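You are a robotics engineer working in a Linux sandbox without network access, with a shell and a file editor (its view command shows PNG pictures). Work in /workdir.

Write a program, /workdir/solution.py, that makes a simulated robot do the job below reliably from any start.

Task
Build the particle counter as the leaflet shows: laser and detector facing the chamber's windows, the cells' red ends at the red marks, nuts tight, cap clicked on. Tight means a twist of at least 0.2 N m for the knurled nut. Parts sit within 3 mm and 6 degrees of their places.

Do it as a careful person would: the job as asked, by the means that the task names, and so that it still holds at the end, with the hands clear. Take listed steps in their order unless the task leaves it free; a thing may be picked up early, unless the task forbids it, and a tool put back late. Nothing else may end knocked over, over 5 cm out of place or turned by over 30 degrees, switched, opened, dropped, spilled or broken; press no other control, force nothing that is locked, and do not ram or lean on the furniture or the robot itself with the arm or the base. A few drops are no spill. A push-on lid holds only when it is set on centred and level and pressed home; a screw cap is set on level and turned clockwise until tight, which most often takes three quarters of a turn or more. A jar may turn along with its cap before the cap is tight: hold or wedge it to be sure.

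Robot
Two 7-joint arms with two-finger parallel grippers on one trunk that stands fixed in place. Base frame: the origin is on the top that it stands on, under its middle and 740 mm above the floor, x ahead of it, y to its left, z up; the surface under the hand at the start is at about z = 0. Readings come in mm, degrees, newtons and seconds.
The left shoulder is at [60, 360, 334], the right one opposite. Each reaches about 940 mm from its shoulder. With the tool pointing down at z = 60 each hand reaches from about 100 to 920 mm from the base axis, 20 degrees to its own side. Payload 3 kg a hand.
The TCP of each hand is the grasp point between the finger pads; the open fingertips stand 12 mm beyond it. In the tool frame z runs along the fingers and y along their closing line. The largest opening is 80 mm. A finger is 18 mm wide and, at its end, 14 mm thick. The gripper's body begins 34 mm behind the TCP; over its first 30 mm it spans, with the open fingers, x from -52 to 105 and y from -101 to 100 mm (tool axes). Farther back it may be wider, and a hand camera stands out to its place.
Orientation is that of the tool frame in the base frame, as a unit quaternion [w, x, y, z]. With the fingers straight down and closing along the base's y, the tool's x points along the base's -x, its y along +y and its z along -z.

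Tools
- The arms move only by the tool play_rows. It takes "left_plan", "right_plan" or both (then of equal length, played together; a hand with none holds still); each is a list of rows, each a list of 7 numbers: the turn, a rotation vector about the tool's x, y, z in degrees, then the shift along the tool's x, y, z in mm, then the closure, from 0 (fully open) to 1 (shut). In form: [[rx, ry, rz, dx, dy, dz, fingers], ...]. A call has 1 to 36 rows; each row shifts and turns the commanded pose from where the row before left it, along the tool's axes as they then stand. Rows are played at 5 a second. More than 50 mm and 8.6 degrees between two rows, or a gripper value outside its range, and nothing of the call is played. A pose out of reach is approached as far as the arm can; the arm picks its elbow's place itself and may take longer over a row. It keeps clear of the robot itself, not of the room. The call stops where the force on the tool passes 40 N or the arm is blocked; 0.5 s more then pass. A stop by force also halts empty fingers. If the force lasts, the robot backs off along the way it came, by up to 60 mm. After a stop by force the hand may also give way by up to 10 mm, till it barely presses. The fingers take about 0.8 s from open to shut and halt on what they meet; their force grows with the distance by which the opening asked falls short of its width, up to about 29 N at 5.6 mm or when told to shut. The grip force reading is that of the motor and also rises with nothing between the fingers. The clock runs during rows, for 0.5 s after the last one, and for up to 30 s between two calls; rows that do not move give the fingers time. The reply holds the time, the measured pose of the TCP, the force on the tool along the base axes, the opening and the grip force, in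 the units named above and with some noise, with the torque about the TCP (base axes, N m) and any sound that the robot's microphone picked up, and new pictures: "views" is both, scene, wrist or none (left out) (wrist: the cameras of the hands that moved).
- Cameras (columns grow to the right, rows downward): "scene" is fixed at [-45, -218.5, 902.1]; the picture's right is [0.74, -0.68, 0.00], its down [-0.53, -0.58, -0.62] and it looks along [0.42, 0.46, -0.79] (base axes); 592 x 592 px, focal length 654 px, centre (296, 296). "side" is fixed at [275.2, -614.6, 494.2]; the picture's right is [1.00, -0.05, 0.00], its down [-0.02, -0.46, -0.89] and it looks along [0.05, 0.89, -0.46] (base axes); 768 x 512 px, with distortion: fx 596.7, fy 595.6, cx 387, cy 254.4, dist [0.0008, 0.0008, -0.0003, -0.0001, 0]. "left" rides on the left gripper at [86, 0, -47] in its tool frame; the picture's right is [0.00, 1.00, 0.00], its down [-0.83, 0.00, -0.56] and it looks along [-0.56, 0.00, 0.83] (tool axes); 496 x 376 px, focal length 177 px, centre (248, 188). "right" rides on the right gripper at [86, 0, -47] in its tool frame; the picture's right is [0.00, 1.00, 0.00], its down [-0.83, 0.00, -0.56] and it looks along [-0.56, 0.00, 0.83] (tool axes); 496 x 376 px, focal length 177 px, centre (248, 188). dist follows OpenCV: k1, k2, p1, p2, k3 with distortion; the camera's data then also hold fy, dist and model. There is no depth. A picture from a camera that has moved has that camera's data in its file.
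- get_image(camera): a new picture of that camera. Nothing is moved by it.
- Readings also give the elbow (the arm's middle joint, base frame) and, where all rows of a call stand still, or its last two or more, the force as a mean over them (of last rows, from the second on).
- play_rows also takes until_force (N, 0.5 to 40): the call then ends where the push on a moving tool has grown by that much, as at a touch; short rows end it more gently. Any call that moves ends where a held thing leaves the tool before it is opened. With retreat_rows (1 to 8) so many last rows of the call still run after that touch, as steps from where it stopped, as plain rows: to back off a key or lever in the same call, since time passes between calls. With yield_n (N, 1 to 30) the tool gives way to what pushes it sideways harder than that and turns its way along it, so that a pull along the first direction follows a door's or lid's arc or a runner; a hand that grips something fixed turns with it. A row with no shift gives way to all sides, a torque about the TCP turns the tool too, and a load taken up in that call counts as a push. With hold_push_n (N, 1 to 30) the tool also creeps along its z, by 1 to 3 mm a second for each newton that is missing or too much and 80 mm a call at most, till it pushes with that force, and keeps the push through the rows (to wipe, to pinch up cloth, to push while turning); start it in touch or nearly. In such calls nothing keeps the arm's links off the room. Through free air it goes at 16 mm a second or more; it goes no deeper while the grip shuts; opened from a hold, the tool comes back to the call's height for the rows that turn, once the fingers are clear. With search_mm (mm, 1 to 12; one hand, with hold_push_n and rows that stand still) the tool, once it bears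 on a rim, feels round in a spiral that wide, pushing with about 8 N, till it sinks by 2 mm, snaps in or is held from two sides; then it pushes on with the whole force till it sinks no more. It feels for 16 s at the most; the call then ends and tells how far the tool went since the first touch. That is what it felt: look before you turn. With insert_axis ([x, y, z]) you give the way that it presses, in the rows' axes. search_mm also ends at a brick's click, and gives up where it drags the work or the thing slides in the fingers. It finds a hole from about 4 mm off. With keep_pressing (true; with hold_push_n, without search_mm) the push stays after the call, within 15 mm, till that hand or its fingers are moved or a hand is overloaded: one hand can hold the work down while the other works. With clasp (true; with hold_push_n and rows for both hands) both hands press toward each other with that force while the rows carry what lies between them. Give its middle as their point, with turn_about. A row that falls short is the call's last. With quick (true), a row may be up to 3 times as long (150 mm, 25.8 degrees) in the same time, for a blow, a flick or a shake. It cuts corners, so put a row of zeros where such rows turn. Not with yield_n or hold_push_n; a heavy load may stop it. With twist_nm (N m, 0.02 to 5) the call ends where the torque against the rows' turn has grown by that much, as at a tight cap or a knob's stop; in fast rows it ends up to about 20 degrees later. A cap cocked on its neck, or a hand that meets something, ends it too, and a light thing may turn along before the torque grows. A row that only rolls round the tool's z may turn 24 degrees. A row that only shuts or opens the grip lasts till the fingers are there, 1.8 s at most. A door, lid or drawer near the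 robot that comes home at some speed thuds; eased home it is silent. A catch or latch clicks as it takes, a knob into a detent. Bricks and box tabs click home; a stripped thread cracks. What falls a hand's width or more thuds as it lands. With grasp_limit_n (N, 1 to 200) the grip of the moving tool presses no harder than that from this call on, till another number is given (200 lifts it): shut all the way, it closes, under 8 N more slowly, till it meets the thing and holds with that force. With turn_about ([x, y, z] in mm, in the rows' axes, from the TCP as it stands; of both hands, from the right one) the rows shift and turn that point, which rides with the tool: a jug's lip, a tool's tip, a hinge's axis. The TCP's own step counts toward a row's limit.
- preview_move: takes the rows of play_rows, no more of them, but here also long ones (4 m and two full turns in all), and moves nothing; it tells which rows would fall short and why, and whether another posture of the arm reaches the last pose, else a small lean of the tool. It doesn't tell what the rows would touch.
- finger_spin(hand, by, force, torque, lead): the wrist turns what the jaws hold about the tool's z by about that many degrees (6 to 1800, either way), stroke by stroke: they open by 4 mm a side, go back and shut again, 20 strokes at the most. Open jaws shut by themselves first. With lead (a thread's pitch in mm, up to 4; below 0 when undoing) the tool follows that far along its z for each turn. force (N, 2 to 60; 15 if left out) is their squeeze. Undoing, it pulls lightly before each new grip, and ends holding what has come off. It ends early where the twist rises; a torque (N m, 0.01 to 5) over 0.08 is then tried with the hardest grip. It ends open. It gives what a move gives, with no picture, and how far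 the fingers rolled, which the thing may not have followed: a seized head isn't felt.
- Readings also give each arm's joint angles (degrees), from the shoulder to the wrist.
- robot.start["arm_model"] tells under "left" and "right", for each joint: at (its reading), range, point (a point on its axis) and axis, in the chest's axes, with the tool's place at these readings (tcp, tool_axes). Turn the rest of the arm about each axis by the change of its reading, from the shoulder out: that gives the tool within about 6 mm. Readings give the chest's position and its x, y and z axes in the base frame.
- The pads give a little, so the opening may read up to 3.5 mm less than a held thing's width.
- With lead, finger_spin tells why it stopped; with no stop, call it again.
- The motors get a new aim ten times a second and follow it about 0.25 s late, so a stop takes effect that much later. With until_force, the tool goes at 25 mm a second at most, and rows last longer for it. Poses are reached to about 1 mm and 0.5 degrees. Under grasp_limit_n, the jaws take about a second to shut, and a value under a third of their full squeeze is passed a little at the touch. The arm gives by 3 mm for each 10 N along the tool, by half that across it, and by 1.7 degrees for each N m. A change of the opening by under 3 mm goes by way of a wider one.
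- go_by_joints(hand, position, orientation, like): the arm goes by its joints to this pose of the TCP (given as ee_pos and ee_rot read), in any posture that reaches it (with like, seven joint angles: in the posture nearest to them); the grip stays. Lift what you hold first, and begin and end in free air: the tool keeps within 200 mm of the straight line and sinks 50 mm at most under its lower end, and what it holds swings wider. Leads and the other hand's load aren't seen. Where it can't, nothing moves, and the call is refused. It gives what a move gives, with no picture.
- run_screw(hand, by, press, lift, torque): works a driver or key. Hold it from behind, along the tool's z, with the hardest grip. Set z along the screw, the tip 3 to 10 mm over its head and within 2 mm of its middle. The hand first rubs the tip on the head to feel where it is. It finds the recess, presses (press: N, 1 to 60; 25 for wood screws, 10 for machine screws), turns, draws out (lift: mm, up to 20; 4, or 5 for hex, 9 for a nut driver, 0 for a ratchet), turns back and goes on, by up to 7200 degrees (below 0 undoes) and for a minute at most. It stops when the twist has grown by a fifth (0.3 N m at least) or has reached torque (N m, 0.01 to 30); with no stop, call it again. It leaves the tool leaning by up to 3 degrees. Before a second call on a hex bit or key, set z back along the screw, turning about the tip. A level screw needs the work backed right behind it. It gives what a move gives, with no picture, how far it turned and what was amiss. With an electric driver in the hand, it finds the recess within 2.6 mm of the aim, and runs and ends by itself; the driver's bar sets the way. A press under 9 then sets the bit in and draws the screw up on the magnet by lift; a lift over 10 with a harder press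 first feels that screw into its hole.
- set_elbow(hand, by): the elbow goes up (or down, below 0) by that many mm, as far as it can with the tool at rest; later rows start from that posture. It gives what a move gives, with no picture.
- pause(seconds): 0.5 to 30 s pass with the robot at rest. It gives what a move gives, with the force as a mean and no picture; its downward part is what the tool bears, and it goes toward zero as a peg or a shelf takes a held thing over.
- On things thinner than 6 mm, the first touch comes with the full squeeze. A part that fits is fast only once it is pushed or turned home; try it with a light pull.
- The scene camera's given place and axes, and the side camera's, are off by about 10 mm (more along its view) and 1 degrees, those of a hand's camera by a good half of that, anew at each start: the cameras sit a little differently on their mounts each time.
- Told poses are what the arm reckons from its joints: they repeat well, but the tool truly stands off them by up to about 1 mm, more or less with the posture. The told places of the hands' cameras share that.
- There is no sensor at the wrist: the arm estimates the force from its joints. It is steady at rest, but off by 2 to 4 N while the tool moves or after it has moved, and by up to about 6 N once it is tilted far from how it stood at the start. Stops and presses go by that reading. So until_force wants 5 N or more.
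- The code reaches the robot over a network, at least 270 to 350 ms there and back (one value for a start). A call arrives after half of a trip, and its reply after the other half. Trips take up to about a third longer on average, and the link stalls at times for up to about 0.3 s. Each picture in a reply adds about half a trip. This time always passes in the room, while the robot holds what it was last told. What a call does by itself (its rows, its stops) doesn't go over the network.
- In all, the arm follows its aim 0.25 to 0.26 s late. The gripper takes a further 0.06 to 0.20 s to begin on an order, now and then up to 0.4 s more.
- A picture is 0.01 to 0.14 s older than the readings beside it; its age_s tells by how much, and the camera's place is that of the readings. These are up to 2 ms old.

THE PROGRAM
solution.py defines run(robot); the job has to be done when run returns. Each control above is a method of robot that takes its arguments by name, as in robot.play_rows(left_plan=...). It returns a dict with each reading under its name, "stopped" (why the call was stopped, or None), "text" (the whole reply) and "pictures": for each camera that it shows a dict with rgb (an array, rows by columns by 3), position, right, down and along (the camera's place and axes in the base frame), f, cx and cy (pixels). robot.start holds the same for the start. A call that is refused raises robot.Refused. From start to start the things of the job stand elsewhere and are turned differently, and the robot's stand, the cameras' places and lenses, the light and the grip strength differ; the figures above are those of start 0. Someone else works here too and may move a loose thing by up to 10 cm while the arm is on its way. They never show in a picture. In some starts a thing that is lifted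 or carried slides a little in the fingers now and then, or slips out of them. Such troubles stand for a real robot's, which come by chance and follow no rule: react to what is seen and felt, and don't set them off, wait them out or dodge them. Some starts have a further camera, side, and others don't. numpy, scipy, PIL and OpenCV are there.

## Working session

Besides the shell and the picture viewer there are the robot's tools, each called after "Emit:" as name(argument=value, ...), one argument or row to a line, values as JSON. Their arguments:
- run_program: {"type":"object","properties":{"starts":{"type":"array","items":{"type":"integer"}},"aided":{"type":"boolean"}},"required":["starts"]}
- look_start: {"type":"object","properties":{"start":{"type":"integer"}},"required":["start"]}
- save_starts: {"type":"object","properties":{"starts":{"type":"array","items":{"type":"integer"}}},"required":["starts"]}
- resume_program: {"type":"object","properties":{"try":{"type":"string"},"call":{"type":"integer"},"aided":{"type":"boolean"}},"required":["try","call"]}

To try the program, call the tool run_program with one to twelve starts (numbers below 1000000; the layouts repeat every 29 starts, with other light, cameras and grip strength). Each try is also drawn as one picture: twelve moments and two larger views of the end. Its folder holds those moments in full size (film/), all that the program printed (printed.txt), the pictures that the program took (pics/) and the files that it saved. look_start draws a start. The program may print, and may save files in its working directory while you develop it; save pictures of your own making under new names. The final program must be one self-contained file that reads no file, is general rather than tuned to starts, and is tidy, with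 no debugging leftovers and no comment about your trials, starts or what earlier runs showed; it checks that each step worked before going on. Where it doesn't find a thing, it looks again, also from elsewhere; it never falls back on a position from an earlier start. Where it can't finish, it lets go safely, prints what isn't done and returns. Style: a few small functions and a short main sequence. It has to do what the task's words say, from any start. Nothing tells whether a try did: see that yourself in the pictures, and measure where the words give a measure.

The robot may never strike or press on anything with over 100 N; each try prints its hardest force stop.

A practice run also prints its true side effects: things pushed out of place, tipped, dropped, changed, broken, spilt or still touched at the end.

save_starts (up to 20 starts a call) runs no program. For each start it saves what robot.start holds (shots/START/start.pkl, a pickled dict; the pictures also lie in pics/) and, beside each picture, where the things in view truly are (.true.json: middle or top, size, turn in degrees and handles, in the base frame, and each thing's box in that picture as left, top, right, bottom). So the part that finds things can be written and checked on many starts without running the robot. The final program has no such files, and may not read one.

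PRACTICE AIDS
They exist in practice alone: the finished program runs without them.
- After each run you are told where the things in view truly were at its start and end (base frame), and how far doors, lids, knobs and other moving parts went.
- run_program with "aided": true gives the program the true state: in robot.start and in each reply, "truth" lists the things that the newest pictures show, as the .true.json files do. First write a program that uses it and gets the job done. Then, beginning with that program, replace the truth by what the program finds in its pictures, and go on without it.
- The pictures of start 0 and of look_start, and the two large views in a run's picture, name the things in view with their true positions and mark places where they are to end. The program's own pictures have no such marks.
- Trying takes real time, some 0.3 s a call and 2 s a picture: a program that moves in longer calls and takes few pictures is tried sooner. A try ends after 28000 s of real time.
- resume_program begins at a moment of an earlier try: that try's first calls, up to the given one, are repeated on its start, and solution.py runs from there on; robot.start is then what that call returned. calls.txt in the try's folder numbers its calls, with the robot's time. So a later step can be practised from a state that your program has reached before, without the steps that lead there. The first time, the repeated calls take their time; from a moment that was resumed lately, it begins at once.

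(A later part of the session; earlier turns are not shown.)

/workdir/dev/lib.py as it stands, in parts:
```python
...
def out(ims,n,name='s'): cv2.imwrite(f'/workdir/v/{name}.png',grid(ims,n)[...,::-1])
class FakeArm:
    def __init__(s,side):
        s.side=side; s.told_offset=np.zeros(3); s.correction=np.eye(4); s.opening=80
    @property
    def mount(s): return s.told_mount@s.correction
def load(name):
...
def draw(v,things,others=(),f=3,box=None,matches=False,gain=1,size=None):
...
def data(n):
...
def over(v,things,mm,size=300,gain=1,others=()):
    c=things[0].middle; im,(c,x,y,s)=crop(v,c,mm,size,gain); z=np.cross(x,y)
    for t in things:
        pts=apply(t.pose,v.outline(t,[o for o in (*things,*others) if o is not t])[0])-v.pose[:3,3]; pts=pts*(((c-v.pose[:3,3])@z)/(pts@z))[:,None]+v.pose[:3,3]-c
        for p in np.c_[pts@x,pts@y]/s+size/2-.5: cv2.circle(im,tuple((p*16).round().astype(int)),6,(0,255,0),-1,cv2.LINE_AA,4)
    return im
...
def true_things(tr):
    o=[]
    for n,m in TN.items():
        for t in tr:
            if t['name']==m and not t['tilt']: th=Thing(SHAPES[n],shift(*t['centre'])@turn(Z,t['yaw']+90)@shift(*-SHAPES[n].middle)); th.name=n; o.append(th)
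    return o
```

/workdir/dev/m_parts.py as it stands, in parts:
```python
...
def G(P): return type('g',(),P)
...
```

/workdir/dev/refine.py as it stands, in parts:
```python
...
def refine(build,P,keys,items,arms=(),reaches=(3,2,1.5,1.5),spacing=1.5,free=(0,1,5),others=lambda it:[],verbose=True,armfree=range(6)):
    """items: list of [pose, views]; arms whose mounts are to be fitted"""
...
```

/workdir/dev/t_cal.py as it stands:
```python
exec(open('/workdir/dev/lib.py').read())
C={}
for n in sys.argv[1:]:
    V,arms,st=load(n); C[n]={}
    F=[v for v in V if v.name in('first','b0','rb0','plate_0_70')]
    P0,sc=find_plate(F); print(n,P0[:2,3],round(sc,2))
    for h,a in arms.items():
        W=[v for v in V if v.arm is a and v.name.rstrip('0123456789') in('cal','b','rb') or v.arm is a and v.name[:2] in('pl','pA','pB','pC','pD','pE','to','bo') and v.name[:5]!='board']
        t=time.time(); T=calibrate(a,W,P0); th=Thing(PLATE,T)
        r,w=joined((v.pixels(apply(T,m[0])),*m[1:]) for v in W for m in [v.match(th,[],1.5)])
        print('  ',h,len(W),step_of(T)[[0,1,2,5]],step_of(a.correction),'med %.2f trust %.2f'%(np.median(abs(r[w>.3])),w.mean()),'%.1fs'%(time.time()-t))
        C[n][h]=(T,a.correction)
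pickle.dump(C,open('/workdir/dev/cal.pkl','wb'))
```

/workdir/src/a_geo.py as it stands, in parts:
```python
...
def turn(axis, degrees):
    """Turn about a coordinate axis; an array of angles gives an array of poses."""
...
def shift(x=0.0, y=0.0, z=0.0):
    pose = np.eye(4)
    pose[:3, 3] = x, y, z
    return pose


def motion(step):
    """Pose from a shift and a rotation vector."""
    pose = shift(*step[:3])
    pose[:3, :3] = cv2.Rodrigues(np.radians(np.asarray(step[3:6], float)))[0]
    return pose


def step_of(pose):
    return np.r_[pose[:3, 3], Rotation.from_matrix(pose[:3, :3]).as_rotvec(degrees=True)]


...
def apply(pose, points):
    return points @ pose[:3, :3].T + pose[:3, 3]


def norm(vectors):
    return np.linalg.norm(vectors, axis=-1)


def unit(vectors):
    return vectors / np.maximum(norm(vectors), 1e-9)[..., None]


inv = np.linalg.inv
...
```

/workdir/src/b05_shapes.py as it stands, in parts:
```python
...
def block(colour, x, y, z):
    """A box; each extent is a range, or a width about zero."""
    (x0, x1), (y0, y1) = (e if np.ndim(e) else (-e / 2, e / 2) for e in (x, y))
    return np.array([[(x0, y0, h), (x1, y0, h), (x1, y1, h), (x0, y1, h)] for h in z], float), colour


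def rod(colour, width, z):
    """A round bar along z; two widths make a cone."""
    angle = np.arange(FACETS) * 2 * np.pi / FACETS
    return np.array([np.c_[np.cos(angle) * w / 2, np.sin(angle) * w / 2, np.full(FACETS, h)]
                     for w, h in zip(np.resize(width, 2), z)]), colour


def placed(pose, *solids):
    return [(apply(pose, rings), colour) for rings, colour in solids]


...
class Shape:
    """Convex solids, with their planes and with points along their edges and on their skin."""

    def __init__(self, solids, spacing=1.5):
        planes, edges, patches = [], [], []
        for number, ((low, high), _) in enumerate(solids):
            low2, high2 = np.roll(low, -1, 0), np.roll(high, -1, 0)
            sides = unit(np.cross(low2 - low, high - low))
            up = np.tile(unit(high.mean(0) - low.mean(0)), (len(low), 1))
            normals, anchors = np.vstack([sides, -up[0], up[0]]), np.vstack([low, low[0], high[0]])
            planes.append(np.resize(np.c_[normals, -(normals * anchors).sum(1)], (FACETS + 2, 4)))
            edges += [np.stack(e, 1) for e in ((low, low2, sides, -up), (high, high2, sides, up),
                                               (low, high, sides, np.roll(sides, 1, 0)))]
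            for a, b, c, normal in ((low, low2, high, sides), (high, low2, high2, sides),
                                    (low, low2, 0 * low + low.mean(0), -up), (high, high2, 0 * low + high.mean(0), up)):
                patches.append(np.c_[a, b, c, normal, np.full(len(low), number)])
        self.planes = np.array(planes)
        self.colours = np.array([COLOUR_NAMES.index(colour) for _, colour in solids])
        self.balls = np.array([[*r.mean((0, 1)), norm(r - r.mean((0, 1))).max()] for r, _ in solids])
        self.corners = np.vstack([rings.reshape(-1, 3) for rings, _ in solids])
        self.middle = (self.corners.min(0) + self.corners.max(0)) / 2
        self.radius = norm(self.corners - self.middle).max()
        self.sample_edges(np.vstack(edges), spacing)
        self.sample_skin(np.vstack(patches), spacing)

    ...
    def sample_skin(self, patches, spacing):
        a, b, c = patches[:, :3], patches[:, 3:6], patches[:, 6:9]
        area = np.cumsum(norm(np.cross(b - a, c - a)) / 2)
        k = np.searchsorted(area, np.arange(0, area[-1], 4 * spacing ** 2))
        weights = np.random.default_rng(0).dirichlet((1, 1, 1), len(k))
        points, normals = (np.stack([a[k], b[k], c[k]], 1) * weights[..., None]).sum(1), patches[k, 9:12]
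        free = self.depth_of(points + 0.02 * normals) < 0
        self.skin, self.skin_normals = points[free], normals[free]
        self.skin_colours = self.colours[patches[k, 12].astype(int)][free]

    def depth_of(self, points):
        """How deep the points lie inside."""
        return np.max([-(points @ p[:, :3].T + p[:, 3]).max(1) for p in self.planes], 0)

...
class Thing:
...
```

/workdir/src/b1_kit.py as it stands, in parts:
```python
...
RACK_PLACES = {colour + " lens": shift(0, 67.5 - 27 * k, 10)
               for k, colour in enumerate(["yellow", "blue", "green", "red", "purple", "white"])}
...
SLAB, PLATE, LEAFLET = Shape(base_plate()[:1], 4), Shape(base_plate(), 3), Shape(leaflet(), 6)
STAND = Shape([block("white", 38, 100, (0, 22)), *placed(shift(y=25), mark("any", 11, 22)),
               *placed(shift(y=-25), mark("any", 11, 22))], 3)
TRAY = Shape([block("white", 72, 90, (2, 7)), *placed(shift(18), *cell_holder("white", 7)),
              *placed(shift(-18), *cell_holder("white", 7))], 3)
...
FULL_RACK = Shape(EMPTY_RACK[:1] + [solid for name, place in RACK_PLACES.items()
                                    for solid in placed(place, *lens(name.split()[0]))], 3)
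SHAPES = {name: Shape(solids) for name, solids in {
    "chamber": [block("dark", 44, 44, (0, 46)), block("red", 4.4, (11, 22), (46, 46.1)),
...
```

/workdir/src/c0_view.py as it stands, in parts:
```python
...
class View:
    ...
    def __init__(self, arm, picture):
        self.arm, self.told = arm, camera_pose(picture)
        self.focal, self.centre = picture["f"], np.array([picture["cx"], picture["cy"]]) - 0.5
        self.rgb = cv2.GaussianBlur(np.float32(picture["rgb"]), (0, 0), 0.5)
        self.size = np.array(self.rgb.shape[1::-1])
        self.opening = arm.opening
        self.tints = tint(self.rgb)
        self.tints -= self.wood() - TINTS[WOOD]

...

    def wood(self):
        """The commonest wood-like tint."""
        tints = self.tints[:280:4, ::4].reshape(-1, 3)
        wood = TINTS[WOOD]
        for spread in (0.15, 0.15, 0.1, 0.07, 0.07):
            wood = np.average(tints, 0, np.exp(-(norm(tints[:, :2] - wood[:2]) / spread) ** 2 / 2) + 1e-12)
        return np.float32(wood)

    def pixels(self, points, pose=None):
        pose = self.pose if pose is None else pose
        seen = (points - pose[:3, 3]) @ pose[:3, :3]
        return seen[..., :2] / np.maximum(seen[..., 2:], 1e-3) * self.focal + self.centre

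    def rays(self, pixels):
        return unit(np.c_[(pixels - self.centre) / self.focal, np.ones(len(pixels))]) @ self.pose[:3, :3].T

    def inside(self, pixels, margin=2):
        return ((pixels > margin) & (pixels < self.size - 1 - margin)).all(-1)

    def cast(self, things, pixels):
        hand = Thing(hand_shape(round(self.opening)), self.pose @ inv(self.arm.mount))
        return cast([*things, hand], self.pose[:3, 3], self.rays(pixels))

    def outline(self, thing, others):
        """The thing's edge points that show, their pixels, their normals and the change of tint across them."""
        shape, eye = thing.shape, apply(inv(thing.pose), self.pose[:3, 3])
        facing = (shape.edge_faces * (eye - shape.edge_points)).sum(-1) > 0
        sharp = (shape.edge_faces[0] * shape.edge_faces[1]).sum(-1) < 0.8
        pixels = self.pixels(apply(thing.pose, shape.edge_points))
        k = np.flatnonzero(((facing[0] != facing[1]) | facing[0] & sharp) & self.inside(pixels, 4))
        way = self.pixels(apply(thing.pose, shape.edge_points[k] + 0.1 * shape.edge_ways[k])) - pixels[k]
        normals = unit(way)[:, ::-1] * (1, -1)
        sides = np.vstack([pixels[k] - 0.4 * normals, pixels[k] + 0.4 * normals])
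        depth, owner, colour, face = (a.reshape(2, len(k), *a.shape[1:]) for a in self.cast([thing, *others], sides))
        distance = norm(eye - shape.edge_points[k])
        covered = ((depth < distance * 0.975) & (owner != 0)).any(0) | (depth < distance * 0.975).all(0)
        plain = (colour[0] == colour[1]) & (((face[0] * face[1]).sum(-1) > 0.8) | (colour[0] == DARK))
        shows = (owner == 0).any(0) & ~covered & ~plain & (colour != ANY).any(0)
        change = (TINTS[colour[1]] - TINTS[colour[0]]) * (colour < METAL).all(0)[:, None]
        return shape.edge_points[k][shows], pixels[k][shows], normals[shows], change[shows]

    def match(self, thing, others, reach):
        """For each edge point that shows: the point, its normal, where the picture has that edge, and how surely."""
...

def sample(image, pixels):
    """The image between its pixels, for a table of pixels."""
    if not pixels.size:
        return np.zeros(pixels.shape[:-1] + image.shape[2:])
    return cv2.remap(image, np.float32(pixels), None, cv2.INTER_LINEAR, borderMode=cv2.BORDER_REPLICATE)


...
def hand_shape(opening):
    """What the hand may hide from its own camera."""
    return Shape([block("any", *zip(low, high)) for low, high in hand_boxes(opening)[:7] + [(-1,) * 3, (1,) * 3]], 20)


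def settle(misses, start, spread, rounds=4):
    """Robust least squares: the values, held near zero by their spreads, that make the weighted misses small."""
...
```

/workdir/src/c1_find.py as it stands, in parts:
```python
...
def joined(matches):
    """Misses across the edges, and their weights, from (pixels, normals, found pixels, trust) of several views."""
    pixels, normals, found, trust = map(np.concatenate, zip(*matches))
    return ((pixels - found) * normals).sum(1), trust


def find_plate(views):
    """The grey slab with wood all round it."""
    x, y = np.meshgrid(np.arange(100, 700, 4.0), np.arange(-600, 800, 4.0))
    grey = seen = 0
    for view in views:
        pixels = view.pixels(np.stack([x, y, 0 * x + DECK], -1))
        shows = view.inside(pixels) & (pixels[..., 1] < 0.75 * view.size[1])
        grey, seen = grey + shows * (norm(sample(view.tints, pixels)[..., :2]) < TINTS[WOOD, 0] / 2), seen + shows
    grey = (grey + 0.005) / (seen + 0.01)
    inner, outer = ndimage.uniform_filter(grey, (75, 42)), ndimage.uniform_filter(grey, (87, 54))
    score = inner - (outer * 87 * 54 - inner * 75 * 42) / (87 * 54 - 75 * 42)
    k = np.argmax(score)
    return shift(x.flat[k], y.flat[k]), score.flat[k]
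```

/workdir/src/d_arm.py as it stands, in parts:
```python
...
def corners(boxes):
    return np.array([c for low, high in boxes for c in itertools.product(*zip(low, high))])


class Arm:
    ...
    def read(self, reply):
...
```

View /workdir/v/s.png

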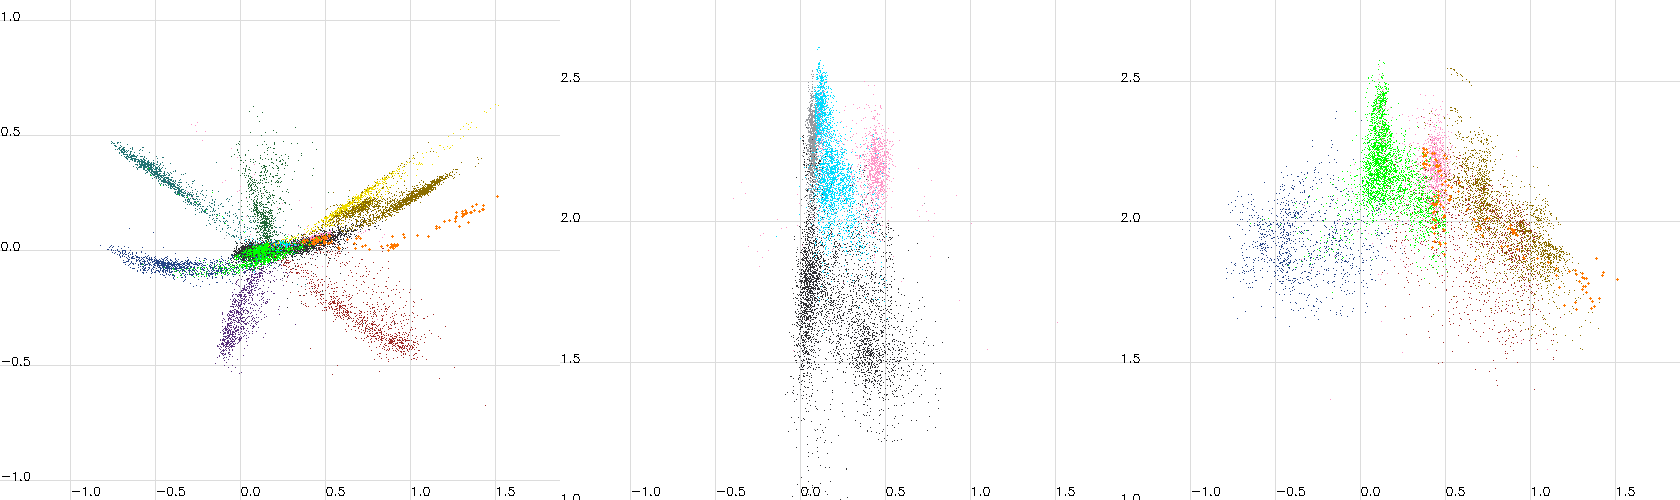

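```bash
cd /workdir && cat > src/b00_colours.py <<'E'
# ---------------------------------------------------------------- colours
# A tint is (red against blue, green against both, brightness against the table's), in logarithms.
# Each material has a usual tint, a spread of its saturation and a spread of its brightness.

COLOURS = {
    "wood": (0.36, 0.045, 0, 0.05, 0.13), "grey": (0, 0, 0.1, 0.04, 0.16), "white": (0.07, 0.008, 0.08, 0.07, 0.17),
    "dark": (0.15, 0.015, -0.55, 0.18, 0.16), "red": (0.75, -0.33, -0.22, 0.25, 0.2),
    "orange": (0.95, 0.07, -0.15, 0.25, 0.17), "gold": (0.8, 0.2, -0.15, 0.2, 0.18),
    "yellow": (0.75, 0.3, -0.1, 0.25, 0.18), "green": (-0.1, 0.4, -0.25, 0.17, 0.2),
    "teal": (-0.55, 0.31, -0.18, 0.22, 0.17), "blue": (-0.5, -0.07, -0.25, 0.2, 0.17),
    "purple": (-0.12, -0.33, -0.25, 0.13, 0.17), "metal": (0.1, 0.008, 0.03, 0.11, 0.17), "any": (0, 0, 0, 1, 1),
}
COLOUR_NAMES = list(COLOURS)
WOOD, GREY, DARK, METAL, ANY = (COLOUR_NAMES.index(name) for name in ("wood", "grey", "dark", "metal", "any"))
TINTS, SATURATION_SPREAD, BRIGHTNESS_SPREAD = np.split(np.float32(list(COLOURS.values())), [3, 4], 1)
HUES = np.float32(unit(TINTS[:, :2] + (1e-3, 1e-4)))
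SPREADS = np.c_[SATURATION_SPREAD, 0.02 + 0.09 * norm(TINTS[:, :2] - (0.2, 0)), BRIGHTNESS_SPREAD].astype(np.float32)
SPREADS[COLOUR_NAMES.index("green"), 1] = 0.13


def tint(rgb):
    return np.log(rgb + 6) @ np.float32([[0.7, -0.4, 0.15], [0, 0.8, 0.15], [-0.7, -0.4, 0.15]])


def strangeness(tints, colours):
    """Minus the log likelihood that the materials show these tints."""
    a, b, light = np.moveaxis(tints - TINTS[colours], -1, 0)
    (cos, sin), spread = np.moveaxis(HUES[colours], -1, 0), np.moveaxis(SPREADS[colours], -1, 0)
    distance = ((a * cos + b * sin) / spread[0]) ** 2 + ((b * cos - a * sin) / spread[1]) ** 2 + (light / spread[2]) ** 2
    return 3.5 * np.log1p(distance / 4) + np.log(SPREADS.prod(1) / 1e-3)[colours]


E
python - <<'E'
s=open('/workdir/src/c0_view.py').read()
a=s.index('        self.tints = tint(self.rgb)'); b=s.index('    @property\n    def pose')
s=s[:a]+'''        self.tints = against_wood(tint(self.rgb))

'''+s[b:]
a=s.index('    def wood(self):'); b=s.index('    def pixels(')
s=s[:a]+s[b:]
a=s.index('    def cast(self'); b=s.index('    def outline(')
s=s[:a]+'''    def hand(self):
        return Thing(hand_shape(round(self.opening)), self.pose @ inv(self.arm.mount))

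    def cast(self, things, pixels):
        return cast([*things, self.hand()], self.pose[:3, 3], self.rays(pixels))

    def expect(self, things):
        """Notes for each pixel how tall the known thing in it is, and how badly that thing explains its tint."""
        colours, self.tops = np.full(self.size[::-1], WOOD, np.uint8), np.zeros(self.size[::-1], np.float32)
        solids, pose = [], self.pose
        for thing in [*things, self.hand()]:
            points = apply(thing.pose, thing.shape.corners)
            ahead = (points - pose[:3, 3]) @ pose[:3, Z]
            table = np.c_[self.pixels(points).clip(-3000, 3000), points[:, Z], ahead]
            solids += zip(np.split(table, thing.shape.starts), thing.shape.colours)
        for table, colour in sorted(solids, key=lambda solid: solid[0][:, 2].max()):
            if table[:, 3].max() > 0:
                hull = cv2.convexHull(np.int32(table[:, :2] * 16))
                cv2.fillConvexPoly(colours, hull, int(colour), shift=4)
                cv2.fillConvexPoly(self.tops, hull, 999 if colour == ANY and np.ptp(table[:, 2]) > 25
                                   else table[:, 2].max(), shift=4)
        self.unexplained = ndimage.minimum_filter(np.minimum(strangeness(self.tints, colours), 5), 1)
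        self.colours = colours

    def evidence(self, points, colours):
        """How far the picture speaks for (1) or against (-1) these colours at the points; and which of them show."""
        pixels = self.pixels(points)
        column, row = np.moveaxis(np.int32(pixels.clip(0, self.size - 1) + 0.5), -1, 0)
        shows = self.inside(pixels) & (self.tops[row, column] < points[..., Z] + 8) & (colours != ANY)
        return np.tanh((self.unexplained[row, column] - strangeness(self.tints[row, column], colours)) / 2), shows

'''+s[b:]
s=s.replace('ndimage.minimum_filter(np.minimum(strangeness(self.tints, colours), 5), 1)\n        self.colours = colours','np.minimum(strangeness(self.tints, colours), 5)')
s=s.replace('''def sample(image''','''def against_wood(tints):
    """Takes the camera's colour cast and the broad shadows out, going by the table's wood."""
    coarse, wood = tints[::4, ::4], TINTS[WOOD, :2]
    for spread in (0.1, 0.06, 0.04, 0.04):
        weights = np.exp(-(norm(coarse[..., :2] - wood) / spread) ** 2 / 2) * (coarse[..., 0] > 0.18) + 1e-9
        wood = np.average(coarse[..., :2], (0, 1), weights)
    usual = np.average(coarse[..., 2], None, weights)
    near = [cv2.GaussianBlur(np.float32(image), (0, 0), 9) for image in (weights * (coarse[..., 2] - usual), weights)]
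    tints[..., 2] -= usual + cv2.resize(near[0] / (near[1] + 0.1), tints.shape[1::-1])
    tints[..., :2] -= wood - TINTS[WOOD, :2]
    return tints


def sample(image''')
open('/workdir/src/c0_view.py','w').write(s)
s=open('/workdir/src/b05_shapes.py').read()
s=s.replace('''        self.middle = (self.corners''','''        self.starts = np.cumsum([rings.size // 3 for rings, _ in solids])[:-1]
        self.middle = (self.corners''')
s=s.replace('''        free = self.depth_of(points + 0.02 * normals) < 0
''','''        free = np.random.default_rng(0).permutation(np.flatnonzero(self.depth_of(points + 0.02 * normals) < 0))
''')
s=s.replace('''    def __init__(self, solids, spacing=1.5):
''','''    def __init__(self, solids, spacing=1.5, symmetries=np.eye(4)[None]):
        self.symmetries = symmetries
''')
s=s.replace('''    def depth_of(self, points):''','''    def angle_between(self, a, b):
        """The least turn that makes one pose look like the other."""
        trace = np.trace((inv(a) @ b @ self.symmetries)[:, :3, :3], 0, 1, 2).max()
        return np.degrees(np.arccos(np.clip((trace - 1) / 2, -1, 1)))

    def resting(self, pose, level):
        """The pose, lowered or raised till the shape touches that level."""
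        return shift(z=level - apply(pose, self.corners)[:, Z].min()) @ pose

    def depth_of(self, points):''')
open('/workdir/src/b05_shapes.py','w').write(s)
s=open('/workdir/src/b1_kit.py').read()
s=s.replace('''SHAPES = {name: Shape(solids) for name, solids in {''','''ROUND, HALF = turn(Z, np.arange(0, 360, 15)), turn(Z, [0, 180])
SYMMETRIES = {"sleeve": ROUND, "jet": ROUND, "cap": ROUND, "capsule": ROUND, "nut": ROUND, "chamber": HALF,
              "spacer": np.vstack([ROUND, shift(z=14) @ turn(X, 180) @ ROUND]),
              "cell": shift(z=9) @ turn(Y, np.arange(0, 360, 15)) @ shift(z=-9),
              **{name: HALF for name in RACK_PLACES if name != "green lens"}}
SHAPES = {name: Shape(solids, symmetries=SYMMETRIES.get(name, HALF[:1])) for name, solids in {''')
open('/workdir/src/b1_kit.py','w').write(s)
E
cat >> src/c1_find.py <<'E'
def fit(views, thing, others, spread, reaches=(4, 2.5, 1.5), axes=np.eye(4)):
    """Moves the thing till its edges lie on those of the pictures; spread says how freely, along and about the axes."""
    pivot = shift(*thing.middle - axes[:3, 3]) @ axes
    start, values = inv(pivot) @ thing.pose, np.zeros(6)

    def misses(values):
        pose = pivot @ motion(values) @ start
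        return joined((view.pixels(apply(pose, points)), *found) for view, (points, *found) in matches)

    for reach in reaches:
        matches = [(view, view.match(thing, others, reach)) for view in views]
        if sum(found[3].sum() for _, found in matches) > 3:
            values = settle(misses, values, np.maximum(spread, 1e-3), 3)
            thing.pose = pivot @ motion(values) @ start


def support(views, thing, others):
    """How well the pictures bear the thing out, from 0 to 1: in its colours, and in its edges."""
    colour, edges = [np.zeros(3)], [np.zeros(3)]
    for view in views:
        points = apply(thing.pose, thing.shape.skin[:300])
        depth, owner, colours, _ = view.cast([thing, *others], view.pixels(points))
        evidence, shows = view.evidence(points, colours)
        colour.append(evidence[shows & (owner == 0) & (depth > norm(points - view.pose[:3, 3]) - 1)])
        points, normals, found, trust = view.match(thing, others, 1.5)
        miss = ((view.pixels(apply(thing.pose, points)) - found) * normals).sum(1)
        edges.append(trust * np.exp(-miss ** 2))
    return np.concatenate(colour).mean(), np.concatenate(edges).mean()


def likeness(views, shape, poses):
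    """A quick measure of how well the colours of the pictures suit the shape, for many poses."""
    turned = poses[:, :3, :3].transpose(0, 2, 1)
    points, normals = shape.skin[:120] @ turned + poses[:, None, :3, 3], shape.skin_normals[:120] @ turned
    total = weights = 0
    for view in views:
        evidence, shows = view.evidence(points, shape.skin_colours[:120])
        weight = shows * (normals * unit(view.pose[:3, 3] - points)).sum(-1).clip(0, 1)
        total, weights = total + (weight * evidence).sum(1), weights + weight.sum(1)
    return total / (weights + 10)


def rests(shape, any_side):
    """The ways in which the shape can lie on the table, with its middle over the origin."""
    poses = []
    for side in [np.eye(4), *turn(X, [90, -90, 180]), *turn(Y, [90, -90])][:6 if any_side else 1]:
        for pose in turn(Z, np.arange(0, 360, 30)) @ shape.resting(side @ shift(*-shape.middle), 0):
            if all(shape.angle_between(pose, other) > 10 for other in poses):
                poses.append(pose)
    return np.array(poses)


def spots(views, shape, heights, area, count):
    """The places in the area where the shape's main colour shows best from all sides."""
    x, y = np.meshgrid(*(np.arange(low, high, 3.0) for low, high in area))
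    colour = np.bincount(shape.skin_colours).argmax()
    best = -np.inf
    for height in heights:
        total = seen = 0
        for view in views:
            evidence, shows = view.evidence(np.stack([x, y, 0 * x + height], -1), colour)
            total, seen = total + evidence * shows, seen + shows
        best = np.maximum(best, ndimage.gaussian_filter(total / (seen + 1), shape.radius / 12))
    peaks = np.flatnonzero((best == ndimage.maximum_filter(best, int(shape.radius / 2) + 3)) & (best > -0.5))
    return [(x.flat[k], y.flat[k]) for k in peaks[np.argsort(-best.flat[peaks])][:count]]


def climb(views, shape, poses):
    """Lets the poses wander toward better likeness, dropping the worst; gives the rest with their scores."""
    random = np.random.default_rng(0)
    for scale in (1, 0.8, 0.6, 0.4, 0.3, 0.2, 0.15):
        steps = random.normal(size=(len(poses), max(4, 120 // len(poses)), 4)) * scale
        steps[:, 0] = 0
        middles = poses @ np.r_[shape.middle, 1]
        tries = turn(Z, steps[..., 3] * 15) @ poses[:, None]
        tries[..., :2, 3] += (middles[:, None] - tries @ np.r_[shape.middle, 1])[..., :2]
        tries[..., :2, 3] += steps[..., :2] * (2 + shape.radius / 6)
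        scores = likeness(views, shape, tries.reshape(-1, 4, 4)).reshape(len(poses), -1)
        keep = np.argsort(-scores.max(1))[:max(4, len(poses) * 3 // 5)]
        poses, scores = tries[keep, scores.argmax(1)[keep]], scores.max(1)[keep]
    return list(zip(scores, poses))


def closest(views, point, count):
    """The nearest views in which the point is not hidden."""
    return sorted((view for view in views if view.evidence(np.asarray(point) + (0, 0, 10), WOOD)[1]),
                  key=lambda view: norm(view.pose[:3, 3] - point))[:count]


def search(views, shape, others, area, any_side=True, count=4):
    """The best place for the shape in the area, with its score; the views must expect the others."""
    ways = rests(shape, any_side)
    heights = {round(height / 6) * 6 + level for height in (ways @ np.r_[shape.middle, 1])[:, Z] for level in (0, 6)}
    found = []
    for x, y in spots(views, shape, heights, area, count):
        near = closest(views, (x, y, 15), 6)
        starts = [shift(x, y, level) @ way for level in {0, level_at(others, x, y)} for way in ways]
        found += [(score + 0.05 * (pose[Z, Z] > 0.9), pose, near) for score, pose in climb(near, shape, np.array(starts))]
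    found.sort(key=lambda entry: -entry[0])
    best, tried = (0, None), []
    for likeness_, pose, near in found:
        if len(tried) < 5 and likeness_ > found[0][0] - 0.25 and all(
                norm(apply(pose, shape.middle) - apply(other, shape.middle)) > 5 or shape.angle_between(pose, other) > 25
                for other in tried):
            tried.append(pose)
            thing = Thing(shape, pose)
            fit(near, thing, others, (5, 5, 0, 0, 0, 10))
            thing.support = support(near, thing, others)
            score = sum(thing.support) / 2 + 0.03 * (pose[Z, Z] > 0.9)
            best = max(best, (score, thing), key=lambda entry: entry[0])
    return best


def level_at(things, x, y):
    """The height of the base plate or the tray, if one of them is at that place."""
    for thing in things:
        if thing.shape in (PLATE, TRAY):
            offset = np.abs(apply(inv(thing.pose), np.array([x, y, 0]))[:2])
            if (offset < thing.shape.corners[:8, :2].max(0) + 3).all():
                return thing.shape.corners[:8, Z].max()
    return 0


E
python - <<'E'
s=open('/workdir/src/c1_find.py').read()
s=s.replace('TINTS[WOOD, 0] / 2','0.18')
open('/workdir/src/c1_find.py','w').write(s)
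E
cat > dev/t5.py <<'E'
exec(open('/workdir/dev/lib.py').read())
def scenery():
    return [Thing(Shape([rod('any',(180,130),(0,140)),rod('any',150,(140,420))],10),shift(60,y)) for y in(360,-360)]+[Thing(Shape([rod('any',100,(0,110)),block('any',(-120,58),60,(85,330))],10),np.eye(4))]
for n in sys.argv[1:]:
    V,T0,tr=data(n); y0=T0[1,3]; W=[Thing(PLATE,T0)]+scenery(); t0=time.time()
    lf=Thing(LEAFLET,T0@shift(150,20)); W.append(lf)
    area=((0,640),(y0-520,y0+520)); ims=[]; TT=true_things(tr); txt=[]
    for name in ['rack','board','chamber','laser','pump','cell','cell','nut','nut','sleeve','stand','tray','capsule','spacer','spacer','cap','jet']:
        t=time.time()
        for v in V: v.expect(W)
        t1=time.time()
        sh={'rack':FULL_RACK,'stand':STAND,'tray':TRAY}.get(name) or SHAPES[name]
        sc,th=search(V,sh,W,area,name in('jet','capsule'))
        if th is None: txt.append(f'{name} NONE'); continue
        e=[(norm(o.middle-th.middle),sh.angle_between(o.pose,th.pose)) for o in TT if o.name==name]
        txt.append(f'{name} {th.support[0]:.2f}/{th.support[1]:.2f} '+('e %.1f %.0f'%min(e) if e else ''))
        ims.append(over(closest(V,th.middle,1)[0],[th],2.6*sh.radius+15,160,1.2,W)); W.append(th)
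    print(n,'%.0fs (expect %.2f)'%(time.time()-t0,t1-t),' | '.join(txt)); out(ims,9,n)
E
time python dev/t_cal.py D3 D8 D9 D20 D24 D28 S19 S13 C9 | grep -c left; time python dev/t5.py D9 D24
```

```text
9
real	0m16.120s
user	0m27.653s
sys	0m0.614s
Traceback (most recent call last):
  File "/workdir/dev/t5.py", line 13, in <module>
    sc,th=search(V,sh,W,area,name in('jet','capsule'))
          ~~~~~~^^^^^^^^^^^^^^^^^^^^^^^^^^^^^^^^^^^^^^
  File "/workdir/src/c1_find.py", line 141, in search
    found += [(score + 0.05 * (pose[Z, Z] > 0.9), pose, near) for score, pose in climb(near, shape, np.array(starts))]
                                                                                 ~~~~~^^^^^^^^^^^^^^^^^^^^^^^^^^^^^^^
  File "/workdir/src/c1_find.py", line 121, in climb
    scores = likeness(views, shape, tries.reshape(-1, 4, 4)).reshape(len(poses), -1)
             ^^^^^^^^^^^^^^^^^^^^^^^^^^^^^^^^^^^^^^^^^^^^^^^^^^^^^^^
AttributeError: 'float' object has no attribute 'reshape'

real	0m2.767s
user	0m2.704s
sys	0m0.197s
```

```bash
cd /workdir && sed -i 's/^    total = weights = 0$/    total = weights = np.zeros(len(poses))/' src/c1_find.py && sed -i '1i import os; os.environ["OMP_NUM_THREADS"]=os.environ["OPENBLAS_NUM_THREADS"]="1"' dev/lib.py && echo "cv2.setNumThreads(1)" >> dev/lib.py && (python dev/t5.py D9 D3 D8 & python dev/t5.py D24 D20 D28; wait)
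```

```text
D9 15s (expect 0.16) rack 0.59/0.32  | board 0.39/0.48  | chamber 0.38/0.45 e 2.9 0 | laser 0.44/0.52 e 8.9 180 | pump 0.39/0.34 e 14.0 88 | cell 0.32/0.75 e 2.3 0 | cell 0.36/0.54 e 1.5 0 | nut 0.52/0.52  | nut 0.50/0.51  | sleeve 0.47/0.31 e 1.0 3 | stand 0.94/0.35  | tray 0.88/0.29  | capsule 0.88/0.40 e 429.1 90 | spacer 0.26/0.60 e 1.3 6 | spacer 0.41/0.12 e 266.7 1 | cap 0.49/0.59  | jet 0.96/0.10 e 130.6 90
D3 14s (expect 0.14) rack 0.19/0.04  | board 0.43/0.56  | chamber 0.11/0.63 e 0.9 0 | laser 0.28/0.60 e 0.4 0 | pump 0.61/0.56 e 0.7 0 | cell 0.64/0.75 e 0.7 1 | cell 0.30/0.75 e 0.3 0 | nut 0.52/0.56  | nut 0.47/0.55  | sleeve 0.45/0.50 e 0.9 0 | stand 0.64/0.48  | tray 0.88/0.37  | capsule 0.79/0.32 e 455.4 90 | spacer 0.26/0.77 e 0.4 2 | spacer 0.33/0.69 e 0.5 2 | cap 0.48/0.81  | jet 0.93/0.26 e 425.7 90Traceback (most recent call last):
  File "/workdir/dev/t5.py", line 17, in <module>
    ims.append(over(closest(V,th.middle,1)[0],[th],2.6*sh.radius+15,160,1.2,W)); W.append(th)
                    ~~~~~~~~~~~~~~~~~~~~~~^^^
IndexError: list index out of range
Traceback (most recent call last):
  File "/workdir/dev/t5.py", line 17, in <module>
    ims.append(over(closest(V,th.middle,1)[0],[th],2.6*sh.radius+15,160,1.2,W)); W.append(th)
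                    ~~~~~~~~~~~~~~~~~~~~~~^^^
IndexError: list index out of range
```

```bash
cd /workdir && cat > dev/t6.py <<'E'
exec(open('/workdir/dev/lib.py').read())
ims=[]
for n in sys.argv[1:]:
    V,T0,tr=data(n); y0=T0[1,3]
    y,x=np.meshgrid(np.arange(y0+650,y0-900,-2.),np.arange(850,-100,-2.)); P=np.stack([x,y,0*x],-1); best=np.full(x.shape,1e9); im=np.zeros(x.shape+(3,),'u1')
    for v in V:
        v.expect([]); px=v.pixels(P); ok=v.evidence(P,WOOD)[1]; d=norm(P-v.pose[:3,3])/(v.pose[2,3])**.8; k=ok&(d<best); best[k]=d[k]; im[k]=sample(v.raw,px)[k]
    for yy in range(-800,700,100):
        for xx in range(0,900,100): cv2.circle(im,(int((650-yy)/2),int((850-xx)/2)),1,(0,255,255),-1)
        cv2.putText(im,str(yy),(int((650-yy)/2)-10,470),0,.35,(255,255,0))
    cv2.putText(im,n,(3,14),0,.5,(255,255,0)); ims.append(im)
out(ims,2)
E
python dev/t6.py D3 D8 D20 D28
```

```text
(no output)
```

View /workdir/v/s.png

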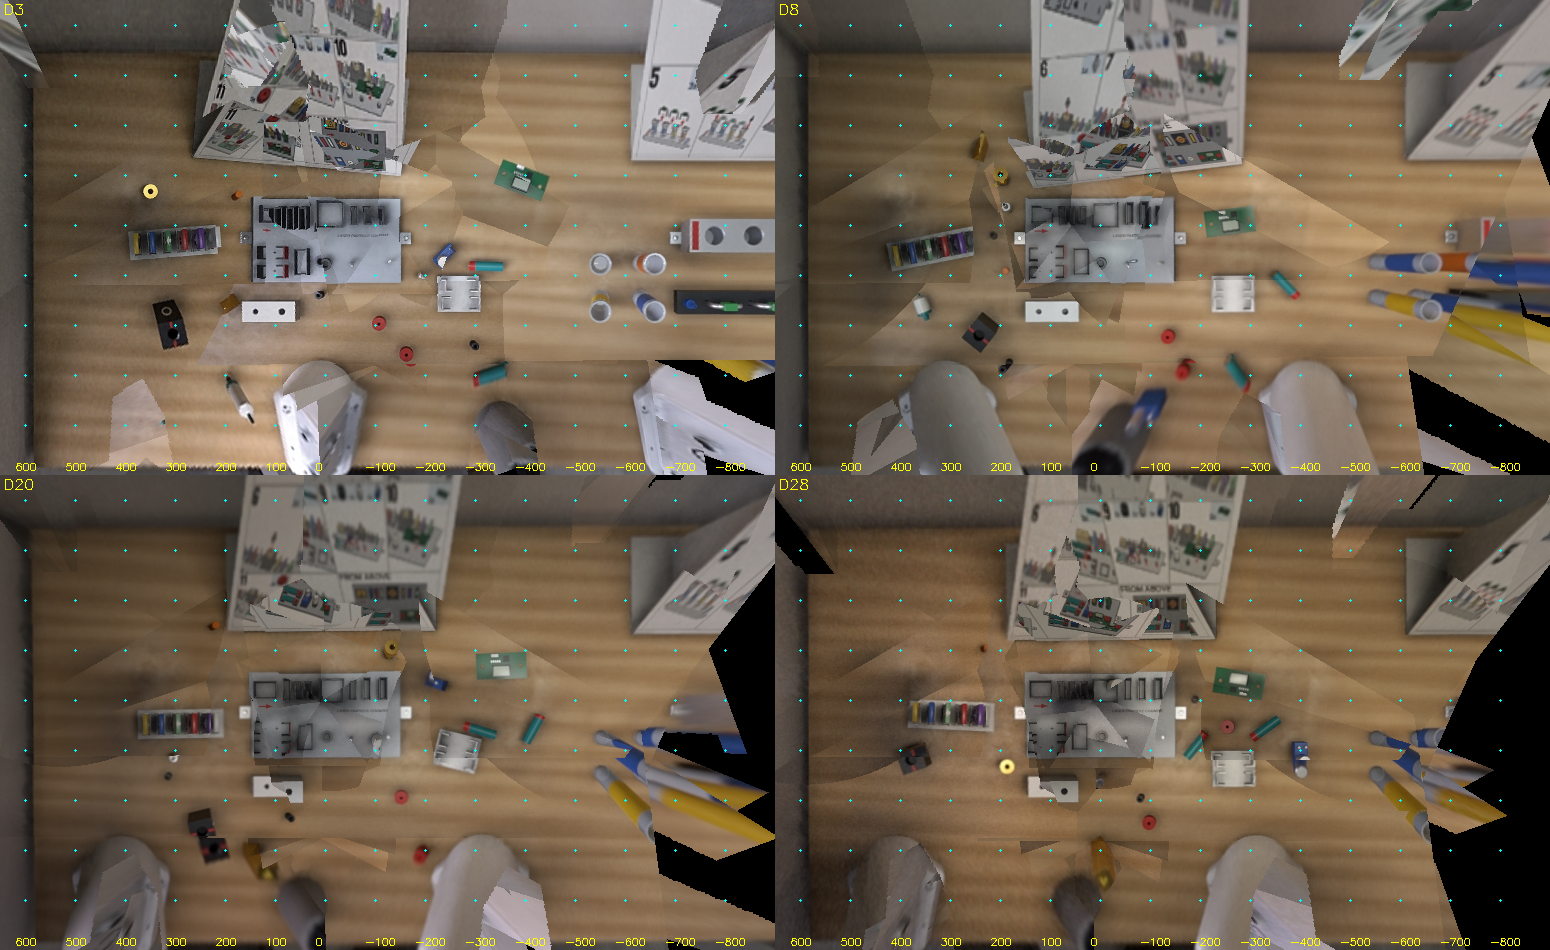

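```bash
cd /workdir && cat > dev/t7.py <<'E'
exec(open('/workdir/dev/m_parts.py').read())
def leaflet(P):
    g=G(P); r,_=block('white',(0,g.d),g.w,(0,g.h)); r[1,:,X]=np.array([0,1,1,0])*4+g.x; return [(r,'white')]
P=dict(d=190,w=420,h=267,x=145); items=[]
for n,(x,y,a) in dict(D3=(515,55,5),D8=(500,-80,-5),D20=(540,-15,0),D28=(522,-30,0)).items():
    V,T0,tr=data(n); items.append([shift(x,T0[1,3]+y)@turn(Z,a),V,n])
refine(leaflet,P,[],items,[],(14,10,6,4),8,verbose=0)
sh=refine(leaflet,P,list(P),items,[],(10,6,4,3,2,2),6)
for it in items: print(it[2],step_of(inv(data(it[2])[1])@it[0]))
def tubes(P):
    g=G(P); return [q for x in(g.x0,g.x1) for y in(g.y0,g.y1) for q in placed(shift(x,y),rod('metal',g.d,(0,g.h)))]
ims=[draw(items[0][1][k],[Thing(sh,items[0][0])],f=1.2) for k in(0,7)]
V,T0,tr=data('D24')
for h in(150,):
    Q=dict(x0=-130,x1=-50,y0=-548,y1=-635,d=28,h=h); th=Thing(Shape(tubes(Q),3),T0)
    ims+=[draw(V[k],[th],f=1.2) for k in(7,13)]
out(ims,2)
E
rm v/s.png; python dev/t7.py
```

```text
reach 10 n 5611 med 0.696 in 0.39 step 5.57
reach 6 n 5547 med 0.661 in 0.40 step 1.23
reach 4 n 5483 med 0.640 in 0.40 step 0.50
reach 3 n 5435 med 0.628 in 0.41 step 0.25
reach 2 n 5156 med 0.577 in 0.44 step 0.45
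reach 2 n 5123 med 0.569 in 0.45 step 0.22
{'d': 185.42, 'w': 419.89, 'h': 269.02, 'x': 136.92}
D3 [148.19  58.7    0.     0.     0.    -4.88]
D8 [128.6  -75.85   0.     0.     0.     6.61]
D20 [170.19 -12.76   0.     0.     0.     0.6 ]
D28 [151.59 -22.     0.     0.     0.     0.53]
```

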